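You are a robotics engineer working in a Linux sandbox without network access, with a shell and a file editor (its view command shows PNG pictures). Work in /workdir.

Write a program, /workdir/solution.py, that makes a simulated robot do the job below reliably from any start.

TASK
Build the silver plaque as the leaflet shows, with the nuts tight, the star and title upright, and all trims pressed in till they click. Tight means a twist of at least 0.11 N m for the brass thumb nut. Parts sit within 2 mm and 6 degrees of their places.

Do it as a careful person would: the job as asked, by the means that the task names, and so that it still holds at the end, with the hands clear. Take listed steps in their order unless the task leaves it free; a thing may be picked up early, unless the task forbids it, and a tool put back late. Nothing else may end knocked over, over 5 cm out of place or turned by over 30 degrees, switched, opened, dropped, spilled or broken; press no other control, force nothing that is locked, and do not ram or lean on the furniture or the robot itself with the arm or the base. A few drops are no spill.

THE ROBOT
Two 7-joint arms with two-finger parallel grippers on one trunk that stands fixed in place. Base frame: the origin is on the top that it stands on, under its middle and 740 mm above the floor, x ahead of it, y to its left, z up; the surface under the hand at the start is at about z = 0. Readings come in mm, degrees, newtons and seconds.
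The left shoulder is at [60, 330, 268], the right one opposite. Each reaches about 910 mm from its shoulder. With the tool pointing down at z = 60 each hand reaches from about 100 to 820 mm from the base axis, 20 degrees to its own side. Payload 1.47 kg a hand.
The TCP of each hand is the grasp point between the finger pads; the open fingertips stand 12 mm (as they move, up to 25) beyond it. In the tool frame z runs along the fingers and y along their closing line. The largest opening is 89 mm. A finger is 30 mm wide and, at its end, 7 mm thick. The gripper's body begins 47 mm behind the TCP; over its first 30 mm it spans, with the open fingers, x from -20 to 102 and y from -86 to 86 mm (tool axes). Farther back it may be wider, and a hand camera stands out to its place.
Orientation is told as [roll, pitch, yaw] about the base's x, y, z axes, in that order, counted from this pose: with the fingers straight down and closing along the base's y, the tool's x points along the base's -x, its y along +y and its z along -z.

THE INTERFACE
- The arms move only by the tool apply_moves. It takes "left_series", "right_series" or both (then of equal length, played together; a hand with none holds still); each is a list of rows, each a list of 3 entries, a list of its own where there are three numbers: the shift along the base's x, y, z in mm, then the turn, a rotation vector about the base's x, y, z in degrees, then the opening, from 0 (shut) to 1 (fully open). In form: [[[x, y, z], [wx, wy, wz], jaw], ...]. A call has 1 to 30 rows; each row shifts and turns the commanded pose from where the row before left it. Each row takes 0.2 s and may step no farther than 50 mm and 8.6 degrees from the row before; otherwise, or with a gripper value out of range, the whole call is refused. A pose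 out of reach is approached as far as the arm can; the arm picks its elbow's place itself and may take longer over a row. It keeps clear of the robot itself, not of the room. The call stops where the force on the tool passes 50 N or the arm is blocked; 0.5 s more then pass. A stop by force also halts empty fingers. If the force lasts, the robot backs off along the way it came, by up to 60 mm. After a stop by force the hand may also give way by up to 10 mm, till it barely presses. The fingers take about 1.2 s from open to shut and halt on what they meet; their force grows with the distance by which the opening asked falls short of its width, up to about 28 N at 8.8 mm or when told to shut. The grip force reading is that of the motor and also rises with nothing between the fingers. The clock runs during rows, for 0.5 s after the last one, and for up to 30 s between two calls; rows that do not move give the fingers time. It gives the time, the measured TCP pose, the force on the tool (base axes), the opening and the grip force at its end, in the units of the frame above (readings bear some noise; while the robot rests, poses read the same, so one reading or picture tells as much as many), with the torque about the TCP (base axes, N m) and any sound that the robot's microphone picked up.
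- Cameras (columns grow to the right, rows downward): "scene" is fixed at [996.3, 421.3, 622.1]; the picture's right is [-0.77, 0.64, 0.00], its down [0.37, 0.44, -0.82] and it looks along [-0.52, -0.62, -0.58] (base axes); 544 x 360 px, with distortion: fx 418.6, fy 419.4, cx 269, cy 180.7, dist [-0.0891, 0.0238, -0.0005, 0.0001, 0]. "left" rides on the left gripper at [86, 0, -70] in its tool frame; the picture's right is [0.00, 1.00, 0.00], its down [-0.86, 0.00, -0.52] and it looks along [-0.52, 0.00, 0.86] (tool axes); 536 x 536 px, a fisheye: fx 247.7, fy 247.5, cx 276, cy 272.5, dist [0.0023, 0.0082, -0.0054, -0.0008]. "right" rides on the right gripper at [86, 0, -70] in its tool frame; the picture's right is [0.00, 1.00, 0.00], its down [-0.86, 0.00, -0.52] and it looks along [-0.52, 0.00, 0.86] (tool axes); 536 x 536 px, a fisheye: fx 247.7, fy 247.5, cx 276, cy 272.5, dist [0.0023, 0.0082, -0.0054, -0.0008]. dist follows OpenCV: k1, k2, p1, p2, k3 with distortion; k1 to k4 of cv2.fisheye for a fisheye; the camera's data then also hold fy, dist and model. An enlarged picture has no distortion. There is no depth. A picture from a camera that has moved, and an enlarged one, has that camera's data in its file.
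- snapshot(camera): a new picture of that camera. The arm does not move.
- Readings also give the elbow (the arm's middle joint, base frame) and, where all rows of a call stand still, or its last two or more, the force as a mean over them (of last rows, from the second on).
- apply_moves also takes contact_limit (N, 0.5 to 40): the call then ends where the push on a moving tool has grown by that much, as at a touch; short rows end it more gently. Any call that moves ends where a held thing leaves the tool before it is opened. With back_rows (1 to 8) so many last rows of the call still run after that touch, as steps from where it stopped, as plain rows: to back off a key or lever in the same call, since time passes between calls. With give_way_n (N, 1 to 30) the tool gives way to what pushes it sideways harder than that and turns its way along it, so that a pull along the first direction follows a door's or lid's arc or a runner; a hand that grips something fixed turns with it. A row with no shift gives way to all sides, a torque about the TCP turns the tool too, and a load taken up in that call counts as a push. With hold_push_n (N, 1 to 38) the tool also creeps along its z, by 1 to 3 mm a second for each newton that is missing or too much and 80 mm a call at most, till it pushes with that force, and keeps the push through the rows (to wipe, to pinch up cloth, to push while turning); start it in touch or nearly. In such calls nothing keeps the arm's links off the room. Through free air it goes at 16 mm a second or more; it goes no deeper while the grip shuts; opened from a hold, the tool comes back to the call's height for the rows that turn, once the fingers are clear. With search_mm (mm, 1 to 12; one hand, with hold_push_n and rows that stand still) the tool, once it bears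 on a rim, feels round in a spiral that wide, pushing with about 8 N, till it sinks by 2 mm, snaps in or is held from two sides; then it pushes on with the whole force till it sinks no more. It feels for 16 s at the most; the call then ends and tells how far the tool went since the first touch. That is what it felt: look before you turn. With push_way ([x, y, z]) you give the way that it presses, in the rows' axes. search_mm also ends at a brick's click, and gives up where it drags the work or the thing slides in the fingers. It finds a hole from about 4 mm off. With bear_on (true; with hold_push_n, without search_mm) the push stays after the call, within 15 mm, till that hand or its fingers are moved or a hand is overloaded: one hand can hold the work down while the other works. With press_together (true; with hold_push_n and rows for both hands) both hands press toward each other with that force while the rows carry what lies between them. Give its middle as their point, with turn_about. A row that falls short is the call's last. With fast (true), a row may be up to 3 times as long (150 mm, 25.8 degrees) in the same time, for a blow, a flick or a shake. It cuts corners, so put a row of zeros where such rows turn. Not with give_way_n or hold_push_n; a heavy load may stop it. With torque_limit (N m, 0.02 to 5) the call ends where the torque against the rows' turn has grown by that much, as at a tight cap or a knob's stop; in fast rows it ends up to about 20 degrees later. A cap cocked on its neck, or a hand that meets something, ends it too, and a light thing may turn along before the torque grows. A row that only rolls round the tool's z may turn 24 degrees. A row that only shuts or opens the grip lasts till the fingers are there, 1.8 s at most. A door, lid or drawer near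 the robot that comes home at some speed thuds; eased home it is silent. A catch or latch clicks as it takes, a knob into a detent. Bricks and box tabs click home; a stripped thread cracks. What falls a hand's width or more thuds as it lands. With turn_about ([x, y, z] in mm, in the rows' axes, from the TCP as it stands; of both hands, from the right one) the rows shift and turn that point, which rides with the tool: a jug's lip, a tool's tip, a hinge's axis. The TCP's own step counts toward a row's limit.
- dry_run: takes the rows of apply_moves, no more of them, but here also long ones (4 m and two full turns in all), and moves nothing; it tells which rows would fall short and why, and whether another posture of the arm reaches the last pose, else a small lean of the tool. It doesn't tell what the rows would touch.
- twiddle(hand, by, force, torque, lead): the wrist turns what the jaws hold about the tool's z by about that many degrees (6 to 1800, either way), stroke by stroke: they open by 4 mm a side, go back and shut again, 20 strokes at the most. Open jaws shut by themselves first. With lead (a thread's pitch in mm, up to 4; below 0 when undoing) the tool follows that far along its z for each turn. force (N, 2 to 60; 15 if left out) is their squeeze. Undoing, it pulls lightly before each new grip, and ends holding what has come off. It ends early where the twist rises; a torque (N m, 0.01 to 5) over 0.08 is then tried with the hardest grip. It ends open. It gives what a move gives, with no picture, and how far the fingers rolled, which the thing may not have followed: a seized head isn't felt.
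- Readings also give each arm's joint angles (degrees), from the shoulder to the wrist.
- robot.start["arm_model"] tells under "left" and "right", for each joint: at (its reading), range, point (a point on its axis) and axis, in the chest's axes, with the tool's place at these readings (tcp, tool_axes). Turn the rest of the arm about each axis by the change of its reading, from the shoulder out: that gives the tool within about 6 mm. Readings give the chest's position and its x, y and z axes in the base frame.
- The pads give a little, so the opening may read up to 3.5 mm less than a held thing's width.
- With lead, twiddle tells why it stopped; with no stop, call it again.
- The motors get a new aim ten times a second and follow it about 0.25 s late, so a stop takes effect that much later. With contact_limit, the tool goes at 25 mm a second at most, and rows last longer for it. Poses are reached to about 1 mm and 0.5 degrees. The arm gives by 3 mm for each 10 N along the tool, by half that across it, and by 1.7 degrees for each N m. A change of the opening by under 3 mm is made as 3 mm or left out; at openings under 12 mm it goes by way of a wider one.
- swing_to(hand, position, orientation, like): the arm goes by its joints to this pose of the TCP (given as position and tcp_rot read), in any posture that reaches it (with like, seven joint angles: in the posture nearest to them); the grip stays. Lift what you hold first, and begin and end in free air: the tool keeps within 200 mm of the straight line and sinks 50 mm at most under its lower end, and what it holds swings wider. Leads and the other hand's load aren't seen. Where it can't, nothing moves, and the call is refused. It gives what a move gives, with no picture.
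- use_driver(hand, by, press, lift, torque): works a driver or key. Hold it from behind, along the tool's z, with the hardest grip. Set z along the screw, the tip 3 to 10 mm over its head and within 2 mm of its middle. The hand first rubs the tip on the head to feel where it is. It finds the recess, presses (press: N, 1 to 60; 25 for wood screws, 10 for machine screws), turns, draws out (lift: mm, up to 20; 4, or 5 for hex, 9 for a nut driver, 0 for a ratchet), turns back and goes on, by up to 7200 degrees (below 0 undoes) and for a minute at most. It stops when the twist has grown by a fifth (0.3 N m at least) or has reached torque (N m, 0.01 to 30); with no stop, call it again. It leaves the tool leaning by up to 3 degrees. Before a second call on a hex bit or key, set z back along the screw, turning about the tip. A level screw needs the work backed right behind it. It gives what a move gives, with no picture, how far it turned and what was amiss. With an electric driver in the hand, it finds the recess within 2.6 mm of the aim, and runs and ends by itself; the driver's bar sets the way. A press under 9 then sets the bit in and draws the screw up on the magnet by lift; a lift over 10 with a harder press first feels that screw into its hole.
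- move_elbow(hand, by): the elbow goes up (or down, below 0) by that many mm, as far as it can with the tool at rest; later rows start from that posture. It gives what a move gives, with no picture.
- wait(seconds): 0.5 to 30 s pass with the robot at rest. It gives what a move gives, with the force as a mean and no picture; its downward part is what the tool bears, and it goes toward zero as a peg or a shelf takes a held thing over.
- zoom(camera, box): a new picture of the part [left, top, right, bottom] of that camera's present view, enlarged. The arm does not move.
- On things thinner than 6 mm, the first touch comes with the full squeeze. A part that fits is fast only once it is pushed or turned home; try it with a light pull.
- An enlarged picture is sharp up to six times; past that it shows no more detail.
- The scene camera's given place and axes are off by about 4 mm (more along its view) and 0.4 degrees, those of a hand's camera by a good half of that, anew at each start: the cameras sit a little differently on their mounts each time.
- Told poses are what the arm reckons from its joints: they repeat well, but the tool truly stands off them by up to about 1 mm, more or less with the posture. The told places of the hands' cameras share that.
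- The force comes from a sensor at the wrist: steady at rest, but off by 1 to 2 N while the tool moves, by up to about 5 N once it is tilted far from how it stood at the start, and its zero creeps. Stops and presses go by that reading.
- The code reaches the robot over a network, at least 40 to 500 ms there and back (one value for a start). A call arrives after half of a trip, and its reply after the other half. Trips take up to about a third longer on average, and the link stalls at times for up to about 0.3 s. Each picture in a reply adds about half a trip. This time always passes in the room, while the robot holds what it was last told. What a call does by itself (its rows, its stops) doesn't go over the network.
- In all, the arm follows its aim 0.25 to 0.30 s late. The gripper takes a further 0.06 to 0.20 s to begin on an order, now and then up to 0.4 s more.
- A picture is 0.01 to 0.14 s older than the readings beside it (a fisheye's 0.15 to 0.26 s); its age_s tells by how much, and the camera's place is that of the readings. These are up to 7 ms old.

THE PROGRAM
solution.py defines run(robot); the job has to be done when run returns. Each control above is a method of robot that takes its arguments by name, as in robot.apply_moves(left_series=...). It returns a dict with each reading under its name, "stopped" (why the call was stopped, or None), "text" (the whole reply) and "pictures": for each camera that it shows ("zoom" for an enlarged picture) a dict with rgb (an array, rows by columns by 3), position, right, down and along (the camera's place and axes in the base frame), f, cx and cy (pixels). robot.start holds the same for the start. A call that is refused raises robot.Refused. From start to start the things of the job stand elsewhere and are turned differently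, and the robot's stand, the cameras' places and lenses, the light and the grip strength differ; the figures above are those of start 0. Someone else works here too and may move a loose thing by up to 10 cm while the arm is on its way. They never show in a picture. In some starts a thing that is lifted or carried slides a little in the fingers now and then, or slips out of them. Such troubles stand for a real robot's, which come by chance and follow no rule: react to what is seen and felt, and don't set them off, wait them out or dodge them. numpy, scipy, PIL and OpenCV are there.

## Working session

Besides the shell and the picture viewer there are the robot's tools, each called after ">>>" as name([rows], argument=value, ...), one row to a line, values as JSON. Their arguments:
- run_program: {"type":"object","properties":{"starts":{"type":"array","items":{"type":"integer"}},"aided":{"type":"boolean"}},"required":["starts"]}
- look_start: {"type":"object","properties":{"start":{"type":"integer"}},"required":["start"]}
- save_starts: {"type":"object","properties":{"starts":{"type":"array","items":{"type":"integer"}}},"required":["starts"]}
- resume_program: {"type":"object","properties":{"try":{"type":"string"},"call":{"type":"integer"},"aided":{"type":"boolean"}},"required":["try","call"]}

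Start 0 reads:
time_s: 0.0
left_position: [386.3, 65.3, 288.9]
left_tcp_rot: [0.0, 0.0, 0.0]
left_ft_force: [0.0, 0.0, 0.0]
left_ft_torque: [0.0, 0.0, 0.0]
left_finger_gap: 89.0
left_finger_force: 0.1
left_joint angles: [39.8, -11.3, -0.7, 118.9, -0.1, 72.3, -140.8]
left_elbow: [56.2, 334.1, 565.9]
right_position: [386.4, -254.5, 292.0]
right_tcp_rot: [0.0, 0.0, 0.0]
right_ft_force: [0.0, 0.0, 0.0]
right_ft_torque: [0.0, 0.0, 0.0]
right_finger_gap: 89.0
right_finger_force: 0.1
right_joint angles: [73.8, -43.8, -44.2, 131.1, -29.1, 84.3, -138.1]
right_elbow: [45.9, -508.9, 504.9]
chest position: [-0.1, 0.0, 267.9]
chest axes: [[1.0, -0.0002, 0.0], [0.0002, 1.0, 0.0], [0.0, 0.0, 1.0]]
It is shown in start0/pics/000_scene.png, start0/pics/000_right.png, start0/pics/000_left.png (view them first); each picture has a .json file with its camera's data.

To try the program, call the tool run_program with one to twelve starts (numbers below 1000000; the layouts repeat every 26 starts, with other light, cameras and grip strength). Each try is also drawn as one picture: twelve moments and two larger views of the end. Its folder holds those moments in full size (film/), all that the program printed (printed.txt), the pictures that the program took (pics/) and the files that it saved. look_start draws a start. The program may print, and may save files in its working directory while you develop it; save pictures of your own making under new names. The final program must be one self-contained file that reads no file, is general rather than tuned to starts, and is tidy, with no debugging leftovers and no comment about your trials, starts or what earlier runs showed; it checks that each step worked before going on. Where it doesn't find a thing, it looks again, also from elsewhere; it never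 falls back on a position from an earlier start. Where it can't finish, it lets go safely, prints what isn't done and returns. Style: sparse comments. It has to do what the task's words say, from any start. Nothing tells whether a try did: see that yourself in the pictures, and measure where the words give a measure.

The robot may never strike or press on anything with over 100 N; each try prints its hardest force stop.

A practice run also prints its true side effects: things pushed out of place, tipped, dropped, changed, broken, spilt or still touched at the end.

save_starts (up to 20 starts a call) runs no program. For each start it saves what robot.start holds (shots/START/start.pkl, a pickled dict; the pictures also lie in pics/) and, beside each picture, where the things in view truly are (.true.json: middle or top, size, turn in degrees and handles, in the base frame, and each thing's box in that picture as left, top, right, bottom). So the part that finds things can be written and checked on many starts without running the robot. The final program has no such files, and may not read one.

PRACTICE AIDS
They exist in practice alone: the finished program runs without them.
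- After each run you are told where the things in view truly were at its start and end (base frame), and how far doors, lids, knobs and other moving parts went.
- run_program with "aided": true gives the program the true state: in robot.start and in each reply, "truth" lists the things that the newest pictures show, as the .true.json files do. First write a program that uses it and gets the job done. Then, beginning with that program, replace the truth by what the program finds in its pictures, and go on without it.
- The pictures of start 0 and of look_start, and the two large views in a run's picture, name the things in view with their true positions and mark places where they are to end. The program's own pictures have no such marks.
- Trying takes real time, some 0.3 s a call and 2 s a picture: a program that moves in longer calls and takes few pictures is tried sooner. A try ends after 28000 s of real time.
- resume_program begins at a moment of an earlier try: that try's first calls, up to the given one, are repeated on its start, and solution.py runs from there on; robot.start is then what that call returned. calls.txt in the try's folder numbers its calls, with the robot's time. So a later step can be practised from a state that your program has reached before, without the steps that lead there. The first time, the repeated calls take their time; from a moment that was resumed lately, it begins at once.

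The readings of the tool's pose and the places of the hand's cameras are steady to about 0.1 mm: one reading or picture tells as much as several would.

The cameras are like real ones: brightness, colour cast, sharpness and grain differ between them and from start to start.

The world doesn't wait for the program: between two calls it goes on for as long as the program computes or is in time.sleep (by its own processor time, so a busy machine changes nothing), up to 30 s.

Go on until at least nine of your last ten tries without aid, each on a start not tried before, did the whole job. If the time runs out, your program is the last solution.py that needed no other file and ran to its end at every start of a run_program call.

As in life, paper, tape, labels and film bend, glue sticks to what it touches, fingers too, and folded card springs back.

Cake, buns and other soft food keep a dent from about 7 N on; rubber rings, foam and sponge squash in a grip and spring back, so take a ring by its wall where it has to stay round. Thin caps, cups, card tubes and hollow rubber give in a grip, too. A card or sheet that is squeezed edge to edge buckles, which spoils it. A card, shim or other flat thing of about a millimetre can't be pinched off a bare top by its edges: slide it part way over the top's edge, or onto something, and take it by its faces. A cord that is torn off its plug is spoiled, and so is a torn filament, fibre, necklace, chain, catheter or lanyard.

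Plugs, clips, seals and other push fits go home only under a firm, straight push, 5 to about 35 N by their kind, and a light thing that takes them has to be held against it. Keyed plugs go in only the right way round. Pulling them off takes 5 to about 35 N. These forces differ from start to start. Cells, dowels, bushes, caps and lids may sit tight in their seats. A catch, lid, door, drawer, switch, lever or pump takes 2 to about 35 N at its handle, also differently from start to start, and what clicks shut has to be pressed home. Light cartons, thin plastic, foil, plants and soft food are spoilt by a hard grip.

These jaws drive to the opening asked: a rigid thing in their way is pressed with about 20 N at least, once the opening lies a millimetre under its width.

```bash
cd /workdir; ls -laR . | head -50; cat start0/pics/*.json; python3 -c "import cv2, numpy, scipy; print(cv2.__version__, numpy.__version__, scipy.__version__)"; nproc; free -g
```

```text
.:
total 16
drwxr-xr-x  4 agent agent 4096 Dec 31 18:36 .
drwxr-xr-x 22 root  root  4096 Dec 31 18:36 ..
drwxr-xr-x  2 agent agent 4096 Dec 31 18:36 pics
drwxr-xr-x  3 agent agent 4096 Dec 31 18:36 start0

./pics:
total 8
drwxr-xr-x 2 agent agent 4096 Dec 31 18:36 .
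drwxr-xr-x 4 agent agent 4096 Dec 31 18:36 ..

./start0:
total 12
drwxr-xr-x 3 agent agent 4096 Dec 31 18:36 .
drwxr-xr-x 4 agent agent 4096 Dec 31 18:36 ..
drwxr-xr-x 2 agent agent 4096 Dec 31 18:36 pics

./start0/pics:
total 1032
drwxr-xr-x 2 agent agent   4096 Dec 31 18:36 .
drwxr-xr-x 3 agent agent   4096 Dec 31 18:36 ..
-rw-r--r-- 1 agent agent    266 Jan  1  1970 000_left.json
-rw-r--r-- 1 agent agent 359808 Jan  1  1970 000_left.png
-rw-r--r-- 1 agent agent    268 Jan  1  1970 000_right.json
-rw-r--r-- 1 agent agent 350076 Jan  1  1970 000_right.png
-rw-r--r-- 1 agent agent    273 Jan  1  1970 000_scene.json
-rw-r--r-- 1 agent agent 321429 Jan  1  1970 000_scene.png
{"position": [300.6, 65.8, 358.7], "right": [0.001, 1.0, 0.001], "down": [0.8549, -0.0014, 0.5188], "along": [0.5188, 0.0003, -0.8549], "f": 247.7, "cx": 276.0, "cy": 272.5, "fy": 247.5, "dist": [0.0023, 0.0082, -0.0054, -0.0008], "model": "fisheye", "age_s": 0.174}{"position": [300.5, -254.1, 361.9], "right": [0.0012, 1.0, -0.0], "down": [0.8543, -0.001, 0.5197], "along": [0.5197, -0.0006, -0.8543], "f": 247.7, "cx": 276.0, "cy": 272.5, "fy": 247.5, "dist": [0.0023, 0.0082, -0.0054, -0.0008], "model": "fisheye", "age_s": 0.174}{"position": [996.3, 421.3, 622.1], "right": [-0.7651, 0.6439, 0.0], "down": [0.373, 0.4433, -0.8151], "along": [-0.5248, -0.6236, -0.5794], "f": 418.6, "cx": 269.0, "cy": 180.7, "fy": 419.4, "dist": [-0.0891, 0.0238, -0.0005, 0.0001, 0], "model": "radial", "age_s": 0.113}4.12.0 2.3.5 1.16.1
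2
               total        used        free      shared  buff/cache   available
Mem:               3           0           3           0           0           3
Swap:              0           0           0
```

View /workdir/start0/pics/000_scene.png

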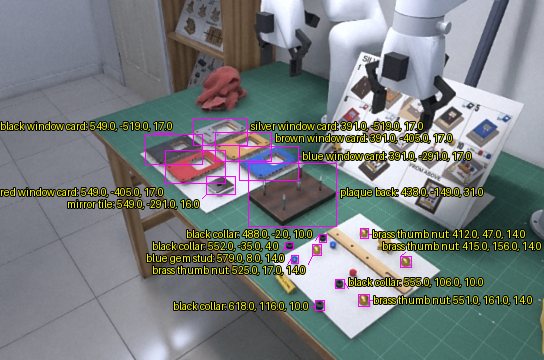

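View /workdir/start0/pics/000_right.png

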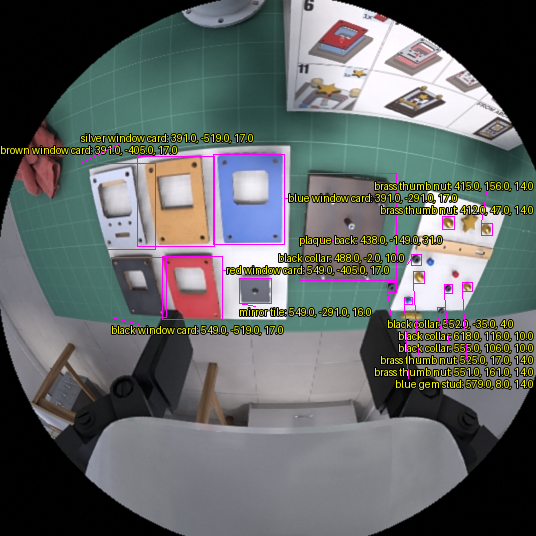

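View /workdir/start0/pics/000_left.png

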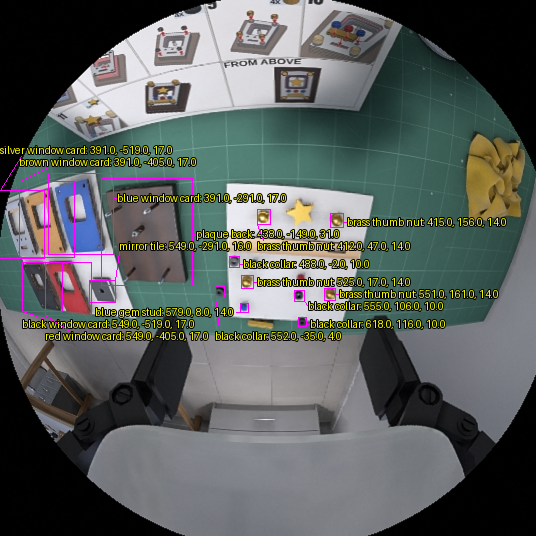

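>>> save_starts(starts=[0,1,2,3,4,5,6,7,8,9,10,11,12])

```text
shots/0: start.pkl, pics/000_scene.true.json, pics/000_right.true.json, pics/000_left.true.json
shots/1: start.pkl, pics/000_scene.true.json, pics/000_right.true.json, pics/000_left.true.json
shots/2: start.pkl, pics/000_scene.true.json, pics/000_right.true.json, pics/000_left.true.json
shots/3: start.pkl, pics/000_scene.true.json, pics/000_right.true.json, pics/000_left.true.json
shots/4: start.pkl, pics/000_scene.true.json, pics/000_right.true.json, pics/000_left.true.json
shots/5: start.pkl, pics/000_scene.true.json, pics/000_right.true.json, pics/000_left.true.json
shots/6: start.pkl, pics/000_scene.true.json, pics/000_right.true.json, pics/000_left.true.json
shots/7: start.pkl, pics/000_scene.true.json, pics/000_right.true.json, pics/000_left.true.json
shots/8: start.pkl, pics/000_scene.true.json, pics/000_right.true.json, pics/000_left.true.json
shots/9: start.pkl, pics/000_scene.true.json, pics/000_right.true.json, pics/000_left.true.json
shots/10: start.pkl, pics/000_scene.true.json, pics/000_right.true.json, pics/000_left.true.json
shots/11: start.pkl, pics/000_scene.true.json, pics/000_right.true.json, pics/000_left.true.json
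shots/12: start.pkl, pics/000_scene.true.json, pics/000_right.true.json, pics/000_left.true.json
```

>>> save_starts(starts=[13,14,15,16,17,18,19,20,21,22,23,24,25])

```text
shots/13: start.pkl, pics/000_scene.true.json, pics/000_right.true.json, pics/000_left.true.json
shots/14: start.pkl, pics/000_scene.true.json, pics/000_right.true.json, pics/000_left.true.json
shots/15: start.pkl, pics/000_scene.true.json, pics/000_right.true.json, pics/000_left.true.json
shots/16: start.pkl, pics/000_scene.true.json, pics/000_right.true.json, pics/000_left.true.json
shots/17: start.pkl, pics/000_scene.true.json, pics/000_right.true.json, pics/000_left.true.json
shots/18: start.pkl, pics/000_scene.true.json, pics/000_right.true.json, pics/000_left.true.json
shots/19: start.pkl, pics/000_scene.true.json, pics/000_right.true.json, pics/000_left.true.json
shots/20: start.pkl, pics/000_scene.true.json, pics/000_right.true.json, pics/000_left.true.json
shots/21: start.pkl, pics/000_scene.true.json, pics/000_right.true.json, pics/000_left.true.json
shots/22: start.pkl, pics/000_scene.true.json, pics/000_right.true.json, pics/000_left.true.json
shots/23: start.pkl, pics/000_scene.true.json, pics/000_right.true.json, pics/000_left.true.json
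shots/24: start.pkl, pics/000_scene.true.json, pics/000_right.true.json, pics/000_left.true.json
shots/25: start.pkl, pics/000_scene.true.json, pics/000_right.true.json, pics/000_left.true.json
```

```bash
cd /workdir; ls -la shots/0 shots/0/pics; for c in scene left right; do echo $c; cat shots/0/pics/000_$c.true.json; echo; done; python3 -c "
import pickle
s=pickle.load(open('shots/0/start.pkl','rb'))
for k,v in s.items():
    if k=='pictures':
        for n,p in v.items(): print(n,{a:(b if a!='rgb' else b.shape) for a,b in p.items()})
    else: print(k,':',v)
"
```

```text
shots/0:
total 2276
drwxr-xr-x  3 agent agent    4096 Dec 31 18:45 .
drwxr-xr-x 28 agent agent    4096 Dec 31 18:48 ..
drwxr-xr-x  2 agent agent    4096 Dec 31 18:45 pics
-rw-r--r--  1 agent agent 2316231 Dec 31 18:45 start.pkl

shots/0/pics:
total 1016
drwxr-xr-x 2 agent agent   4096 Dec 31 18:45 .
drwxr-xr-x 3 agent agent   4096 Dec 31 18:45 ..
-rw-r--r-- 1 agent agent    266 Jan  1  1970 000_left.json
-rw-r--r-- 1 agent agent 349619 Jan  1  1970 000_left.png
-rw-r--r-- 1 agent agent   2717 Jan  1  1970 000_left.true.json
-rw-r--r-- 1 agent agent    268 Jan  1  1970 000_right.json
-rw-r--r-- 1 agent agent 337366 Jan  1  1970 000_right.png
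-rw-r--r-- 1 agent agent   2726 Jan  1  1970 000_right.true.json
-rw-r--r-- 1 agent agent    273 Jan  1  1970 000_scene.json
-rw-r--r-- 1 agent agent 312640 Jan  1  1970 000_scene.png
-rw-r--r-- 1 agent agent   2727 Jan  1  1970 000_scene.true.json
scene
{"time_s": 0.0, "things": [{"name": "plaque back", "centre": [438.0, -149.0, 31.0], "size": [126.0, 170.0, 63.0], "yaw": 88.0, "tilt": 0, "foot_top_z": [0.0, 63.0], "box": [248, 163, 336, 226]}, {"name": "brown window card", "centre": [391.0, -405.0, 17.0], "size": [90.0, 134.0, 5.0], "yaw": 90.0, "tilt": 0, "foot_top_z": [14.0, 19.0], "box": [215, 132, 271, 161]}, {"name": "black window card", "centre": [549.0, -519.0, 17.0], "size": [90.0, 134.0, 5.0], "yaw": 90.0, "tilt": 0, "foot_top_z": [14.0, 19.0], "box": [145, 134, 202, 164]}, {"name": "blue window card", "centre": [391.0, -291.0, 17.0], "size": [90.0, 134.0, 5.0], "yaw": 90.0, "tilt": 0, "foot_top_z": [14.0, 19.0], "box": [239, 146, 298, 180]}, {"name": "red window card", "centre": [549.0, -405.0, 17.0], "size": [90.0, 134.0, 5.0], "yaw": 90.0, "tilt": 0, "foot_top_z": [14.0, 19.0], "box": [165, 150, 225, 183]}, {"name": "silver window card", "centre": [391.0, -519.0, 17.0], "size": [90.0, 134.0, 5.0], "yaw": 90.0, "tilt": 0, "foot_top_z": [14.0, 19.0], "box": [193, 118, 247, 145]}, {"name": "mirror tile", "centre": [549.0, -291.0, 16.0], "size": [52.0, 52.0, 5.0], "yaw": 90.0, "tilt": 0, "foot_top_z": [14.0, 19.0], "box": [206, 176, 235, 194]}, {"name": "black collar", "centre": [488.0, -2.0, 10.0], "size": [16.0, 16.0, 8.0], "yaw": 175.0, "tilt": 0, "foot_top_z": [6.0, 14.0], "box": [319, 234, 326, 242]}, {"name": "black collar", "centre": [552.0, -35.0, 4.0], "size": [16.0, 16.0, 8.0], "yaw": -121.0, "tilt": 0, "foot_top_z": [0.0, 8.0], "box": [285, 242, 293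, 249]}, {"name": "black collar", "centre": [618.0, 116.0, 10.0], "size": [16.0, 16.0, 8.0], "yaw": 28.0, "tilt": 0, "foot_top_z": [6.0, 14.0], "box": [315, 300, 324, 310]}, {"name": "black collar", "centre": [555.0, 106.0, 10.0], "size": [16.0, 16.0, 8.0], "yaw": 173.0, "tilt": 0, "foot_top_z": [6.0, 14.0], "box": [335, 279, 344, 288]}, {"name": "brass thumb nut", "centre": [412.0, 47.0, 14.0], "size": [18.0, 18.0, 16.0], "yaw": 167.0, "tilt": 0, "foot_top_z": [6.0, 22.0], "box": [360, 228, 368, 238]}, {"name": "brass thumb nut", "centre": [525.0, 17.0, 14.0], "size": [18.0, 18.0, 16.0], "yaw": 28.0, "tilt": 0, "foot_top_z": [6.0, 22.0], "box": [312, 244, 321, 255]}, {"name": "brass thumb nut", "centre": [415.0, 156.0, 14.0], "size": [18.0, 18.0, 16.0], "yaw": 54.0, "tilt": 0, "foot_top_z": [6.0, 22.0], "box": [400, 256, 411, 267]}, {"name": "brass thumb nut", "centre": [551.0, 161.0, 14.0], "size": [18.0, 18.0, 16.0], "yaw": -129.0, "tilt": 0, "foot_top_z": [6.0, 22.0], "box": [358, 294, 369, 306]}, {"name": "blue gem stud", "centre": [579.0, 8.0, 14.0], "size": [14.0, 14.0, 16.0], "yaw": 60.0, "tilt": 0, "foot_top_z": [6.0, 22.0], "box": [291, 255, 298, 263]}]}
left
{"time_s": 0.0, "things": [{"name": "plaque back", "centre": [438.0, -149.0, 31.0], "size": [126.0, 170.0, 63.0], "yaw": 88.0, "tilt": 0, "foot_top_z": [0.0, 63.0], "box": [101, 178, 192, 285]}, {"name": "brown window card", "centre": [391.0, -405.0, 17.0], "size": [90.0, 134.0, 5.0], "yaw": 90.0, "tilt": 0, "foot_top_z": [14.0, 19.0], "box": [19, 181, 74, 257]}, {"name": "black window card", "centre": [549.0, -519.0, 17.0], "size": [90.0, 134.0, 5.0], "yaw": 90.0, "tilt": 0, "foot_top_z": [14.0, 19.0], "box": [22, 262, 62, 311]}, {"name": "blue window card", "centre": [391.0, -291.0, 17.0], "size": [90.0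, 134.0, 5.0], "yaw": 90.0, "tilt": 0, "foot_top_z": [14.0, 19.0], "box": [48, 173, 113, 254]}, {"name": "red window card", "centre": [549.0, -405.0, 17.0], "size": [90.0, 134.0, 5.0], "yaw": 90.0, "tilt": 0, "foot_top_z": [14.0, 19.0], "box": [45, 262, 91, 315]}, {"name": "silver window card", "centre": [391.0, -519.0, 17.0], "size": [90.0, 134.0, 5.0], "yaw": 90.0, "tilt": 0, "foot_top_z": [14.0, 19.0], "box": [-2, 190, 44, 258]}, {"name": "mirror tile", "centre": [549.0, -291.0, 16.0], "size": [52.0, 52.0, 5.0], "yaw": 90.0, "tilt": 0, "foot_top_z": [14.0, 19.0], "box": [89, 280, 115, 302]}, {"name": "black collar", "centre": [488.0, -2.0, 10.0], "size": [16.0, 16.0, 8.0], "yaw": 175.0, "tilt": 0, "foot_top_z": [6.0, 14.0], "box": [229, 256, 239, 267]}, {"name": "black collar", "centre": [552.0, -35.0, 4.0], "size": [16.0, 16.0, 8.0], "yaw": -121.0, "tilt": 0, "foot_top_z": [0.0, 8.0], "box": [215, 286, 224, 297]}, {"name": "black collar", "centre": [618.0, 116.0, 10.0], "size": [16.0, 16.0, 8.0], "yaw": 28.0, "tilt": 0, "foot_top_z": [6.0, 14.0], "box": [298, 317, 306, 326]}, {"name": "black collar", "centre": [555.0, 106.0, 10.0], "size": [16.0, 16.0, 8.0], "yaw": 173.0, "tilt": 0, "foot_top_z": [6.0, 14.0], "box": [294, 290, 304, 301]}, {"name": "brass thumb nut", "centre": [412.0, 47.0, 14.0], "size": [18.0, 18.0, 16.0], "yaw": 167.0, "tilt": 0, "foot_top_z": [6.0, 22.0], "box": [257, 209, 270, 224]}, {"name": "brass thumb nut", "centre": [525.0, 17.0, 14.0], "size": [18.0, 18.0, 16.0], "yaw": 28.0, "tilt": 0, "foot_top_z": [6.0, 22.0], "box": [241, 275, 253, 288]}, {"name": "brass thumb nut", "centre": [415.0, 156.0, 14.0], "size": [18.0, 18.0, 16.0], "yaw": 54.0, "tilt": 0, "foot_top_z": [6.0, 22.0], "box": [330, 213, 343, 227]}, {"name": "brass thumb nut", "centre":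 [551.0, 161.0, 14.0], "size": [18.0, 18.0, 16.0], "yaw": -129.0, "tilt": 0, "foot_top_z": [6.0, 22.0], "box": [324, 288, 335, 300]}, {"name": "blue gem stud", "centre": [579.0, 8.0, 14.0], "size": [14.0, 14.0, 16.0], "yaw": 60.0, "tilt": 0, "foot_top_z": [6.0, 22.0], "box": [240, 303, 248, 312]}]}
right
{"time_s": 0.0, "things": [{"name": "plaque back", "centre": [438.0, -149.0, 31.0], "size": [126.0, 170.0, 63.0], "yaw": 88.0, "tilt": 0, "foot_top_z": [0.0, 63.0], "box": [299, 173, 396, 280]}, {"name": "brown window card", "centre": [391.0, -405.0, 17.0], "size": [90.0, 134.0, 5.0], "yaw": 90.0, "tilt": 0, "foot_top_z": [14.0, 19.0], "box": [137, 156, 214, 246]}, {"name": "black window card", "centre": [549.0, -519.0, 17.0], "size": [90.0, 134.0, 5.0], "yaw": 90.0, "tilt": 0, "foot_top_z": [14.0, 19.0], "box": [111, 257, 166, 317]}, {"name": "blue window card", "centre": [391.0, -291.0, 17.0], "size": [90.0, 134.0, 5.0], "yaw": 90.0, "tilt": 0, "foot_top_z": [14.0, 19.0], "box": [213, 154, 284, 244]}, {"name": "red window card", "centre": [549.0, -405.0, 17.0], "size": [90.0, 134.0, 5.0], "yaw": 90.0, "tilt": 0, "foot_top_z": [14.0, 19.0], "box": [162, 256, 222, 319]}, {"name": "silver window card", "centre": [391.0, -519.0, 17.0], "size": [90.0, 134.0, 5.0], "yaw": 90.0, "tilt": 0, "foot_top_z": [14.0, 19.0], "box": [81, 163, 155, 249]}, {"name": "mirror tile", "centre": [549.0, -291.0, 16.0], "size": [52.0, 52.0, 5.0], "yaw": 90.0, "tilt": 0, "foot_top_z": [14.0, 19.0], "box": [239, 278, 271, 303]}, {"name": "black collar", "centre": [488.0, -2.0, 10.0], "size": [16.0, 16.0, 8.0], "yaw": 175.0, "tilt": 0, "foot_top_z": [6.0, 14.0], "box": [411, 254, 421, 265]}, {"name": "black collar", "centre": [552.0, -35.0, 4.0], "size": [16.0, 16.0, 8.0], "yaw": -121.0, "tilt": 0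, "foot_top_z": [0.0, 8.0], "box": [387, 282, 396, 292]}, {"name": "black collar", "centre": [618.0, 116.0, 10.0], "size": [16.0, 16.0, 8.0], "yaw": 28.0, "tilt": 0, "foot_top_z": [6.0, 14.0], "box": [437, 307, 445, 315]}, {"name": "black collar", "centre": [555.0, 106.0, 10.0], "size": [16.0, 16.0, 8.0], "yaw": 173.0, "tilt": 0, "foot_top_z": [6.0, 14.0], "box": [444, 284, 452, 293]}, {"name": "brass thumb nut", "centre": [412.0, 47.0, 14.0], "size": [18.0, 18.0, 16.0], "yaw": 167.0, "tilt": 0, "foot_top_z": [6.0, 22.0], "box": [442, 216, 454, 229]}, {"name": "brass thumb nut", "centre": [525.0, 17.0, 14.0], "size": [18.0, 18.0, 16.0], "yaw": 28.0, "tilt": 0, "foot_top_z": [6.0, 22.0], "box": [413, 271, 424, 283]}, {"name": "brass thumb nut", "centre": [415.0, 156.0, 14.0], "size": [18.0, 18.0, 16.0], "yaw": 54.0, "tilt": 0, "foot_top_z": [6.0, 22.0], "box": [481, 223, 492, 235]}, {"name": "brass thumb nut", "centre": [551.0, 161.0, 14.0], "size": [18.0, 18.0, 16.0], "yaw": -129.0, "tilt": 0, "foot_top_z": [6.0, 22.0], "box": [462, 282, 472, 291]}, {"name": "blue gem stud", "centre": [579.0, 8.0, 14.0], "size": [14.0, 14.0, 16.0], "yaw": 60.0, "tilt": 0, "foot_top_z": [6.0, 22.0], "box": [404, 297, 412, 304]}]}
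stopped : None
text : time_s: 0.0
left_position: [386.3, 65.3, 288.9]
left_tcp_rot: [0.0, 0.0, 0.0]
left_ft_force: [0.0, 0.0, 0.0]
left_ft_torque: [0.0, 0.0, 0.0]
left_finger_gap: 89.0
left_finger_force: 0.1
left_joint angles: [39.8, -11.3, -0.7, 118.9, -0.1, 72.3, -140.8]
left_elbow: [56.2, 334.1, 565.9]
right_position: [386.4, -254.5, 292.0]
right_tcp_rot: [0.0, 0.0, 0.0]
right_ft_force: [0.0, 0.0, 0.0]
right_ft_torque: [0.0, 0.0, 0.0]
right_finger_gap: 89.0
right_finger_force: 0.1
right_joint angles: [73.8, -43.8, -44.2, 131.1, -29.1, 84.3, -138.1]
right_elbow: [45.9, -508.9, 504.9]
chest position: [-0.1, 0.0, 267.9]
chest axes: [[1.0, -0.0002, 0.0], [0.0002, 1.0, 0.0], [0.0, 0.0, 1.0]]
time_s : 0.0
left_position : [386.3, 65.3, 288.9]
left_tcp_rot : [0.0, 0.0, 0.0]
left_ft_force : [0.0, 0.0, 0.0]
left_ft_torque : [0.0, 0.0, 0.0]
left_finger_gap : 89.0
left_finger_force : 0.1
left_joint angles : [39.8, -11.3, -0.7, 118.9, -0.1, 72.3, -140.8]
left_elbow : [56.2, 334.1, 565.9]
right_position : [386.4, -254.5, 292.0]
right_tcp_rot : [0.0, 0.0, 0.0]
right_ft_force : [0.0, 0.0, 0.0]
right_ft_torque : [0.0, 0.0, 0.0]
right_finger_gap : 89.0
right_finger_force : 0.1
right_joint angles : [73.8, -43.8, -44.2, 131.1, -29.1, 84.3, -138.1]
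right_elbow : [45.9, -508.9, 504.9]
chest position : [-0.1, 0.0, 267.9]
chest axes : [[1.0, -0.0002, 0.0], [0.0002, 1.0, 0.0], [0.0, 0.0, 1.0]]
scene {'position': array([996.3, 421.3, 622.1]), 'right': array([-0.7651,  0.6439,  0.    ]), 'down': array([ 0.373 ,  0.4433, -0.8151]), 'along': array([-0.5248, -0.6236, -0.5794]), 'f': 418.6, 'cx': 269.0, 'cy': 180.7, 'fy': 419.4, 'dist': array([-0.0891,  0.0238, -0.0005,  0.0001,  0.    ]), 'model': 'radial', 'age_s': 0.113, 'rgb': (360, 544, 3)}
right {'position': array([ 300.5, -254.1,  361.9]), 'right': array([ 0.0012,  1.    , -0.    ]), 'down': array([ 0.8543, -0.001 ,  0.5197]), 'along': array([ 5.197e-01, -6.000e-04, -8.543e-01]), 'f': 247.7, 'cx': 276.0, 'cy': 272.5, 'fy': 247.5, 'dist': array([ 0.0023,  0.0082, -0.0054, -0.0008]), 'model': 'fisheye', 'age_s': 0.174, 'rgb': (536, 536, 3)}
left {'position': array([300.6,  65.8, 358.7]), 'right': array([0.001, 1.   , 0.001]), 'down': array([ 0.8549, -0.0014,  0.5188]), 'along': array([ 5.188e-01,  3.000e-04, -8.549e-01]), 'f': 247.7, 'cx': 276.0, 'cy': 272.5, 'fy': 247.5, 'dist': array([ 0.0023,  0.0082, -0.0054, -0.0008]), 'model': 'fisheye', 'age_s': 0.174, 'rgb': (536, 536, 3)}
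arm_model : {'left': {'at': [39.83, -11.28, -0.72, 118.94, -0.14, 72.34, -140.82], 'range': [[-175.0, 175.0], [-116.0, 118.0], [-175.0, 175.0], [-3.0, 181.0], [-175.0, 175.0], [-95.0, 178.0], [-175.0, 175.0]], 'point': [[60.0, 330.0, 0.0], [60.0, 330.0, 0.0], [16.0, 366.7, 287.4], [55.9, 334.2, 297.6], [327.3, 113.4, 267.6], [327.3, 113.4, 267.6], [386.2, 65.4, 170.6]], 'axis': [[0.0, 0.0, -1.0], [0.6406, 0.7679, 0.0], [0.1502, -0.1253, -0.9807], [0.6311, 0.7757, -0.0025], [-0.7387, 0.6019, 0.3034], [0.6316, 0.7753, -0.0002], [0.0001, 0.0002, 1.0]], 'slides': [False, False, False, False, False, False, False], 'tcp': [386.2, 65.4, 20.8], 'tool_axes': [[-1.0, -0.0001, 0.0001], [-0.0001, 1.0, -0.0002], [-0.0001, -0.0002, -1.0]]}, 'right': {'at': [73.78, -43.84, -44.17, 131.06, -29.07, 84.31, -138.06], 'range': [[-175.0, 175.0], [-116.0, 118.0], [-175.0, 175.0], [-3.0, 181.0], [-175.0, 175.0], [-95.0, 178.0], [-175.0, 175.0]], 'point': [[60.0, -330.0, 0.0], [60.0, -330.0, 0.0], [3.3, -524.9, 211.4], [46.0, -509.0, 237.4], [329.8, -304.9, 270.9], [329.8, -304.9, 270.9], [386.4, -254.2, 173.9]], 'axis': [[0.0, 0.0, 1.0], [-0.9602, 0.2793, 0.0], [-0.1935, -0.6651, 0.7212], [-0.5483, 0.6829, 0.4827], [0.7405, 0.6647, -0.0991], [-0.668, 0.7442, -0.0009], [0.0006, -0.0007, -1.0]], 'slides': [False, False, False, False, False, False, False], 'tcp': [386.5, -254.3, 24.1], 'tool_axes': [[-1.0, 0.0004, -0.0006], [0.0004, 1.0, -0.0007], [0.0006, -0.0007, -1.0]]}}
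```

```bash
cd /workdir; mkdir -p v; python3 -c "
import json,cv2,numpy as np
for s in range(26):
    seen={}
    for c in ['scene','left','right']:
        for t in json.load(open(f'shots/{s}/pics/000_{c}.true.json'))['things']:
            seen[(t['name'],tuple(t['centre']))]=t
    print(s, ' | '.join(f\"{t['name']} {t['centre']} {t['yaw']}\" for t in seen.values() if 'collar' not in t['name'] and 'nut' not in t['name']))
ims=[cv2.imread(f'shots/{s}/pics/000_scene.png') for s in range(26)]
for k in range(3):
    g=ims[k*9:k*9+9]
    while len(g)<9: g.append(g[0]*0)
    cv2.imwrite(f'v/scenes{k}.png',np.vstack([np.hstack(g[i*3:i*3+3]) for i in range(3)]))
"
```

```text
0 plaque back [438.0, -149.0, 31.0] 88.0 | brown window card [391.0, -405.0, 17.0] 90.0 | black window card [549.0, -519.0, 17.0] 90.0 | blue window card [391.0, -291.0, 17.0] 90.0 | red window card [549.0, -405.0, 17.0] 90.0 | silver window card [391.0, -519.0, 17.0] 90.0 | mirror tile [549.0, -291.0, 16.0] 90.0 | blue gem stud [579.0, 8.0, 14.0] 60.0
1 plaque back [414.0, -49.0, 31.0] -86.0 | brown window card [391.0, -305.0, 17.0] 90.0 | black window card [549.0, -419.0, 17.0] 90.0 | blue window card [391.0, -191.0, 17.0] 90.0 | red window card [549.0, -305.0, 17.0] 90.0 | silver window card [391.0, -419.0, 17.0] 90.0 | mirror tile [549.0, -191.0, 16.0] 90.0 | blue gem stud [482.0, 67.0, 8.0] -127.0
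2 plaque back [399.0, -43.0, 31.0] 83.0 | brown window card [391.0, -305.0, 17.0] 90.0 | black window card [549.0, -419.0, 17.0] 90.0 | blue window card [391.0, -191.0, 17.0] 90.0 | red window card [549.0, -305.0, 17.0] 90.0 | silver window card [391.0, -419.0, 17.0] 90.0 | mirror tile [549.0, -191.0, 16.0] 90.0 | blue gem stud [491.0, 92.0, 14.0] 119.0
3 plaque back [451.0, -31.0, 31.0] 87.0 | brown window card [391.0, -305.0, 17.0] 90.0 | black window card [549.0, -419.0, 17.0] 90.0 | blue window card [391.0, -191.0, 17.0] 90.0 | red window card [549.0, -305.0, 17.0] 90.0 | silver window card [391.0, -419.0, 17.0] 90.0 | mirror tile [549.0, -191.0, 16.0] 90.0 | blue gem stud [478.0, 102.0, 14.0] 102.0
4 plaque back [415.0, 78.0, 31.0] 90.0 | brown window card [411.0, -202.0, 17.0] 90.0 | black window card [569.0, -316.0, 17.0] 90.0 | blue window card [411.0, -88.0, 17.0] 90.0 | red window card [569.0, -202.0, 17.0] 90.0 | silver window card [411.0, -316.0, 17.0] 90.0 | mirror tile [569.0, -88.0, 16.0] 90.0 | blue gem stud [551.0, 145.0, 8.0] -98.0
5 plaque back [405.0, -42.0, 31.0] 92.0 | brown window card [391.0, -305.0, 17.0] 90.0 | black window card [549.0, -419.0, 17.0] 90.0 | blue window card [391.0, -191.0, 17.0] 90.0 | red window card [549.0, -305.0, 17.0] 90.0 | silver window card [391.0, -419.0, 17.0] 90.0 | mirror tile [549.0, -191.0, 16.0] 90.0 | blue gem stud [381.0, 116.0, 14.0] -178.0
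6 plaque back [412.0, -52.0, 31.0] 87.0 | brown window card [391.0, -305.0, 17.0] 90.0 | black window card [549.0, -419.0, 17.0] 90.0 | blue window card [391.0, -191.0, 17.0] 90.0 | red window card [549.0, -305.0, 17.0] 90.0 | silver window card [391.0, -419.0, 17.0] 90.0 | mirror tile [549.0, -191.0, 16.0] 90.0 | blue gem stud [373.0, 77.0, 14.0] -71.0
7 plaque back [428.0, -33.0, 31.0] 87.0 | brown window card [391.0, -305.0, 17.0] 90.0 | black window card [549.0, -419.0, 17.0] 90.0 | blue window card [391.0, -191.0, 17.0] 90.0 | red window card [549.0, -305.0, 17.0] 90.0 | silver window card [391.0, -419.0, 17.0] 90.0 | mirror tile [549.0, -191.0, 16.0] 90.0 | blue gem stud [371.0, 59.0, 8.0] 5.0
8 plaque back [436.0, -34.0, 31.0] 85.0 | brown window card [391.0, -305.0, 17.0] 90.0 | black window card [549.0, -419.0, 17.0] 90.0 | blue window card [391.0, -191.0, 17.0] 90.0 | red window card [549.0, -305.0, 17.0] 90.0 | silver window card [391.0, -419.0, 17.0] 90.0 | mirror tile [549.0, -191.0, 16.0] 90.0 | blue gem stud [562.0, 110.0, 14.0] -64.0
9 plaque back [465.0, 63.0, 31.0] 93.0 | brown window card [391.0, -205.0, 17.0] 90.0 | black window card [549.0, -319.0, 17.0] 90.0 | blue window card [391.0, -91.0, 17.0] 90.0 | red window card [549.0, -205.0, 17.0] 90.0 | silver window card [391.0, -319.0, 17.0] 90.0 | mirror tile [549.0, -91.0, 16.0] 90.0 | blue gem stud [436.0, 149.0, 8.0] 137.0
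10 plaque back [442.0, 66.0, 31.0] 87.0 | brown window card [391.0, -205.0, 17.0] 90.0 | black window card [549.0, -319.0, 17.0] 90.0 | blue window card [391.0, -91.0, 17.0] 90.0 | red window card [549.0, -205.0, 17.0] 90.0 | silver window card [391.0, -319.0, 17.0] 90.0 | mirror tile [549.0, -91.0, 16.0] 90.0 | blue gem stud [362.0, 141.0, 7.0] 13.0
11 plaque back [440.0, 70.0, 31.0] 90.0 | brown window card [393.0, -201.0, 17.0] 89.0 | black window card [549.0, -318.0, 17.0] 89.0 | blue window card [395.0, -87.0, 17.0] 89.0 | red window card [551.0, -204.0, 17.0] 89.0 | silver window card [391.0, -315.0, 17.0] 89.0 | mirror tile [553.0, -90.0, 16.0] 89.0 | blue gem stud [491.0, 159.0, 8.0] -156.0
12 plaque back [404.0, 71.0, 31.0] 88.0 | brown window card [391.0, -205.0, 17.0] 90.0 | black window card [549.0, -319.0, 17.0] 90.0 | blue window card [391.0, -91.0, 17.0] 90.0 | red window card [549.0, -205.0, 17.0] 90.0 | silver window card [391.0, -319.0, 17.0] 90.0 | mirror tile [549.0, -91.0, 16.0] 90.0 | blue gem stud [461.0, 166.0, 8.0] -102.0
13 plaque back [421.0, 56.0, 31.0] 89.0 | brown window card [391.0, -205.0, 17.0] 90.0 | black window card [549.0, -319.0, 17.0] 90.0 | blue window card [391.0, -91.0, 17.0] 90.0 | red window card [549.0, -205.0, 17.0] 90.0 | silver window card [391.0, -319.0, 17.0] 90.0 | mirror tile [549.0, -91.0, 16.0] 90.0 | blue gem stud [519.0, 198.0, 14.0] 174.0
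14 plaque back [433.0, 14.0, 31.0] 95.0 | brown window card [391.0, -255.0, 17.0] 90.0 | black window card [549.0, -369.0, 17.0] 90.0 | blue window card [391.0, -141.0, 17.0] 90.0 | red window card [549.0, -255.0, 17.0] 90.0 | silver window card [391.0, -369.0, 17.0] 90.0 | mirror tile [549.0, -141.0, 16.0] 90.0 | blue gem stud [458.0, 108.0, 7.0] -139.0
15 plaque back [418.0, -35.0, 31.0] 90.0 | brown window card [391.0, -305.0, 17.0] 90.0 | black window card [549.0, -419.0, 17.0] 90.0 | blue window card [391.0, -191.0, 17.0] 90.0 | red window card [549.0, -305.0, 17.0] 90.0 | silver window card [391.0, -419.0, 17.0] 90.0 | mirror tile [549.0, -191.0, 16.0] 90.0 | blue gem stud [507.0, 58.0, 8.0] -38.0
16 plaque back [429.0, 61.0, 31.0] 96.0 | brown window card [391.0, -205.0, 17.0] 90.0 | black window card [549.0, -319.0, 17.0] 90.0 | blue window card [391.0, -91.0, 17.0] 90.0 | red window card [549.0, -205.0, 17.0] 90.0 | silver window card [391.0, -319.0, 17.0] 90.0 | mirror tile [549.0, -91.0, 16.0] 90.0 | blue gem stud [476.0, 195.0, 14.0] 28.0
17 plaque back [475.0, -32.0, 31.0] -86.0 | brown window card [391.0, -305.0, 17.0] 90.0 | black window card [549.0, -419.0, 17.0] 90.0 | blue window card [391.0, -191.0, 17.0] 90.0 | red window card [549.0, -305.0, 17.0] 90.0 | silver window card [391.0, -419.0, 17.0] 90.0 | mirror tile [549.0, -191.0, 16.0] 90.0 | blue gem stud [513.0, 66.0, 8.0] 120.0
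18 plaque back [427.0, 59.0, 31.0] 83.0 | brown window card [391.0, -205.0, 17.0] 90.0 | black window card [549.0, -319.0, 17.0] 90.0 | blue window card [391.0, -91.0, 17.0] 90.0 | red window card [549.0, -205.0, 17.0] 90.0 | silver window card [391.0, -319.0, 17.0] 90.0 | mirror tile [549.0, -91.0, 16.0] 90.0 | blue gem stud [418.0, 212.0, 14.0] 97.0
19 plaque back [447.0, 69.0, 31.0] 91.0 | brown window card [391.0, -205.0, 17.0] 90.0 | black window card [549.0, -319.0, 17.0] 90.0 | blue window card [391.0, -91.0, 17.0] 90.0 | red window card [549.0, -205.0, 17.0] 90.0 | silver window card [391.0, -319.0, 17.0] 90.0 | mirror tile [549.0, -91.0, 16.0] 90.0 | blue gem stud [480.0, 218.0, 14.0] -13.0
20 plaque back [422.0, 25.0, 31.0] -95.0 | brown window card [391.0, -255.0, 17.0] 90.0 | black window card [549.0, -369.0, 17.0] 90.0 | blue window card [391.0, -141.0, 17.0] 90.0 | red window card [549.0, -255.0, 17.0] 90.0 | silver window card [391.0, -369.0, 17.0] 90.0 | mirror tile [549.0, -141.0, 16.0] 90.0 | blue gem stud [415.0, 129.0, 14.0] -52.0
21 plaque back [472.0, 62.0, 31.0] 89.0 | brown window card [417.0, -203.0, 17.0] 90.0 | black window card [574.0, -318.0, 17.0] 90.0 | blue window card [417.0, -89.0, 17.0] 90.0 | red window card [575.0, -204.0, 17.0] 90.0 | silver window card [416.0, -317.0, 17.0] 90.0 | mirror tile [575.0, -90.0, 16.0] 90.0 | blue gem stud [546.0, 197.0, 14.0] 108.0
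22 plaque back [425.0, -34.0, 31.0] 83.0 | brown window card [391.0, -305.0, 17.0] 90.0 | black window card [549.0, -419.0, 17.0] 90.0 | blue window card [391.0, -191.0, 17.0] 90.0 | red window card [549.0, -305.0, 17.0] 90.0 | silver window card [391.0, -419.0, 17.0] 90.0 | mirror tile [549.0, -191.0, 16.0] 90.0 | blue gem stud [526.0, 67.0, 8.0] -152.0
23 plaque back [462.0, 16.0, 31.0] 92.0 | brown window card [391.0, -255.0, 17.0] 90.0 | black window card [549.0, -369.0, 17.0] 90.0 | blue window card [391.0, -141.0, 17.0] 90.0 | red window card [549.0, -255.0, 17.0] 90.0 | silver window card [391.0, -369.0, 17.0] 90.0 | mirror tile [549.0, -141.0, 16.0] 90.0 | blue gem stud [358.0, 160.0, 14.0] 93.0
24 plaque back [397.0, -70.0, 31.0] 99.0 | brown window card [391.0, -355.0, 17.0] 90.0 | black window card [549.0, -469.0, 17.0] 90.0 | blue window card [391.0, -241.0, 17.0] 90.0 | red window card [549.0, -355.0, 17.0] 90.0 | silver window card [391.0, -469.0, 17.0] 90.0 | mirror tile [549.0, -241.0, 16.0] 90.0 | blue gem stud [424.0, 29.0, 14.0] 20.0
25 plaque back [458.0, 61.0, 31.0] 96.0 | brown window card [391.0, -205.0, 17.0] 90.0 | black window card [549.0, -319.0, 17.0] 90.0 | blue window card [391.0, -91.0, 17.0] 90.0 | red window card [549.0, -205.0, 17.0] 90.0 | silver window card [391.0, -319.0, 17.0] 90.0 | mirror tile [549.0, -91.0, 16.0] 90.0 | blue gem stud [413.0, 196.0, 14.0] 95.0
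```

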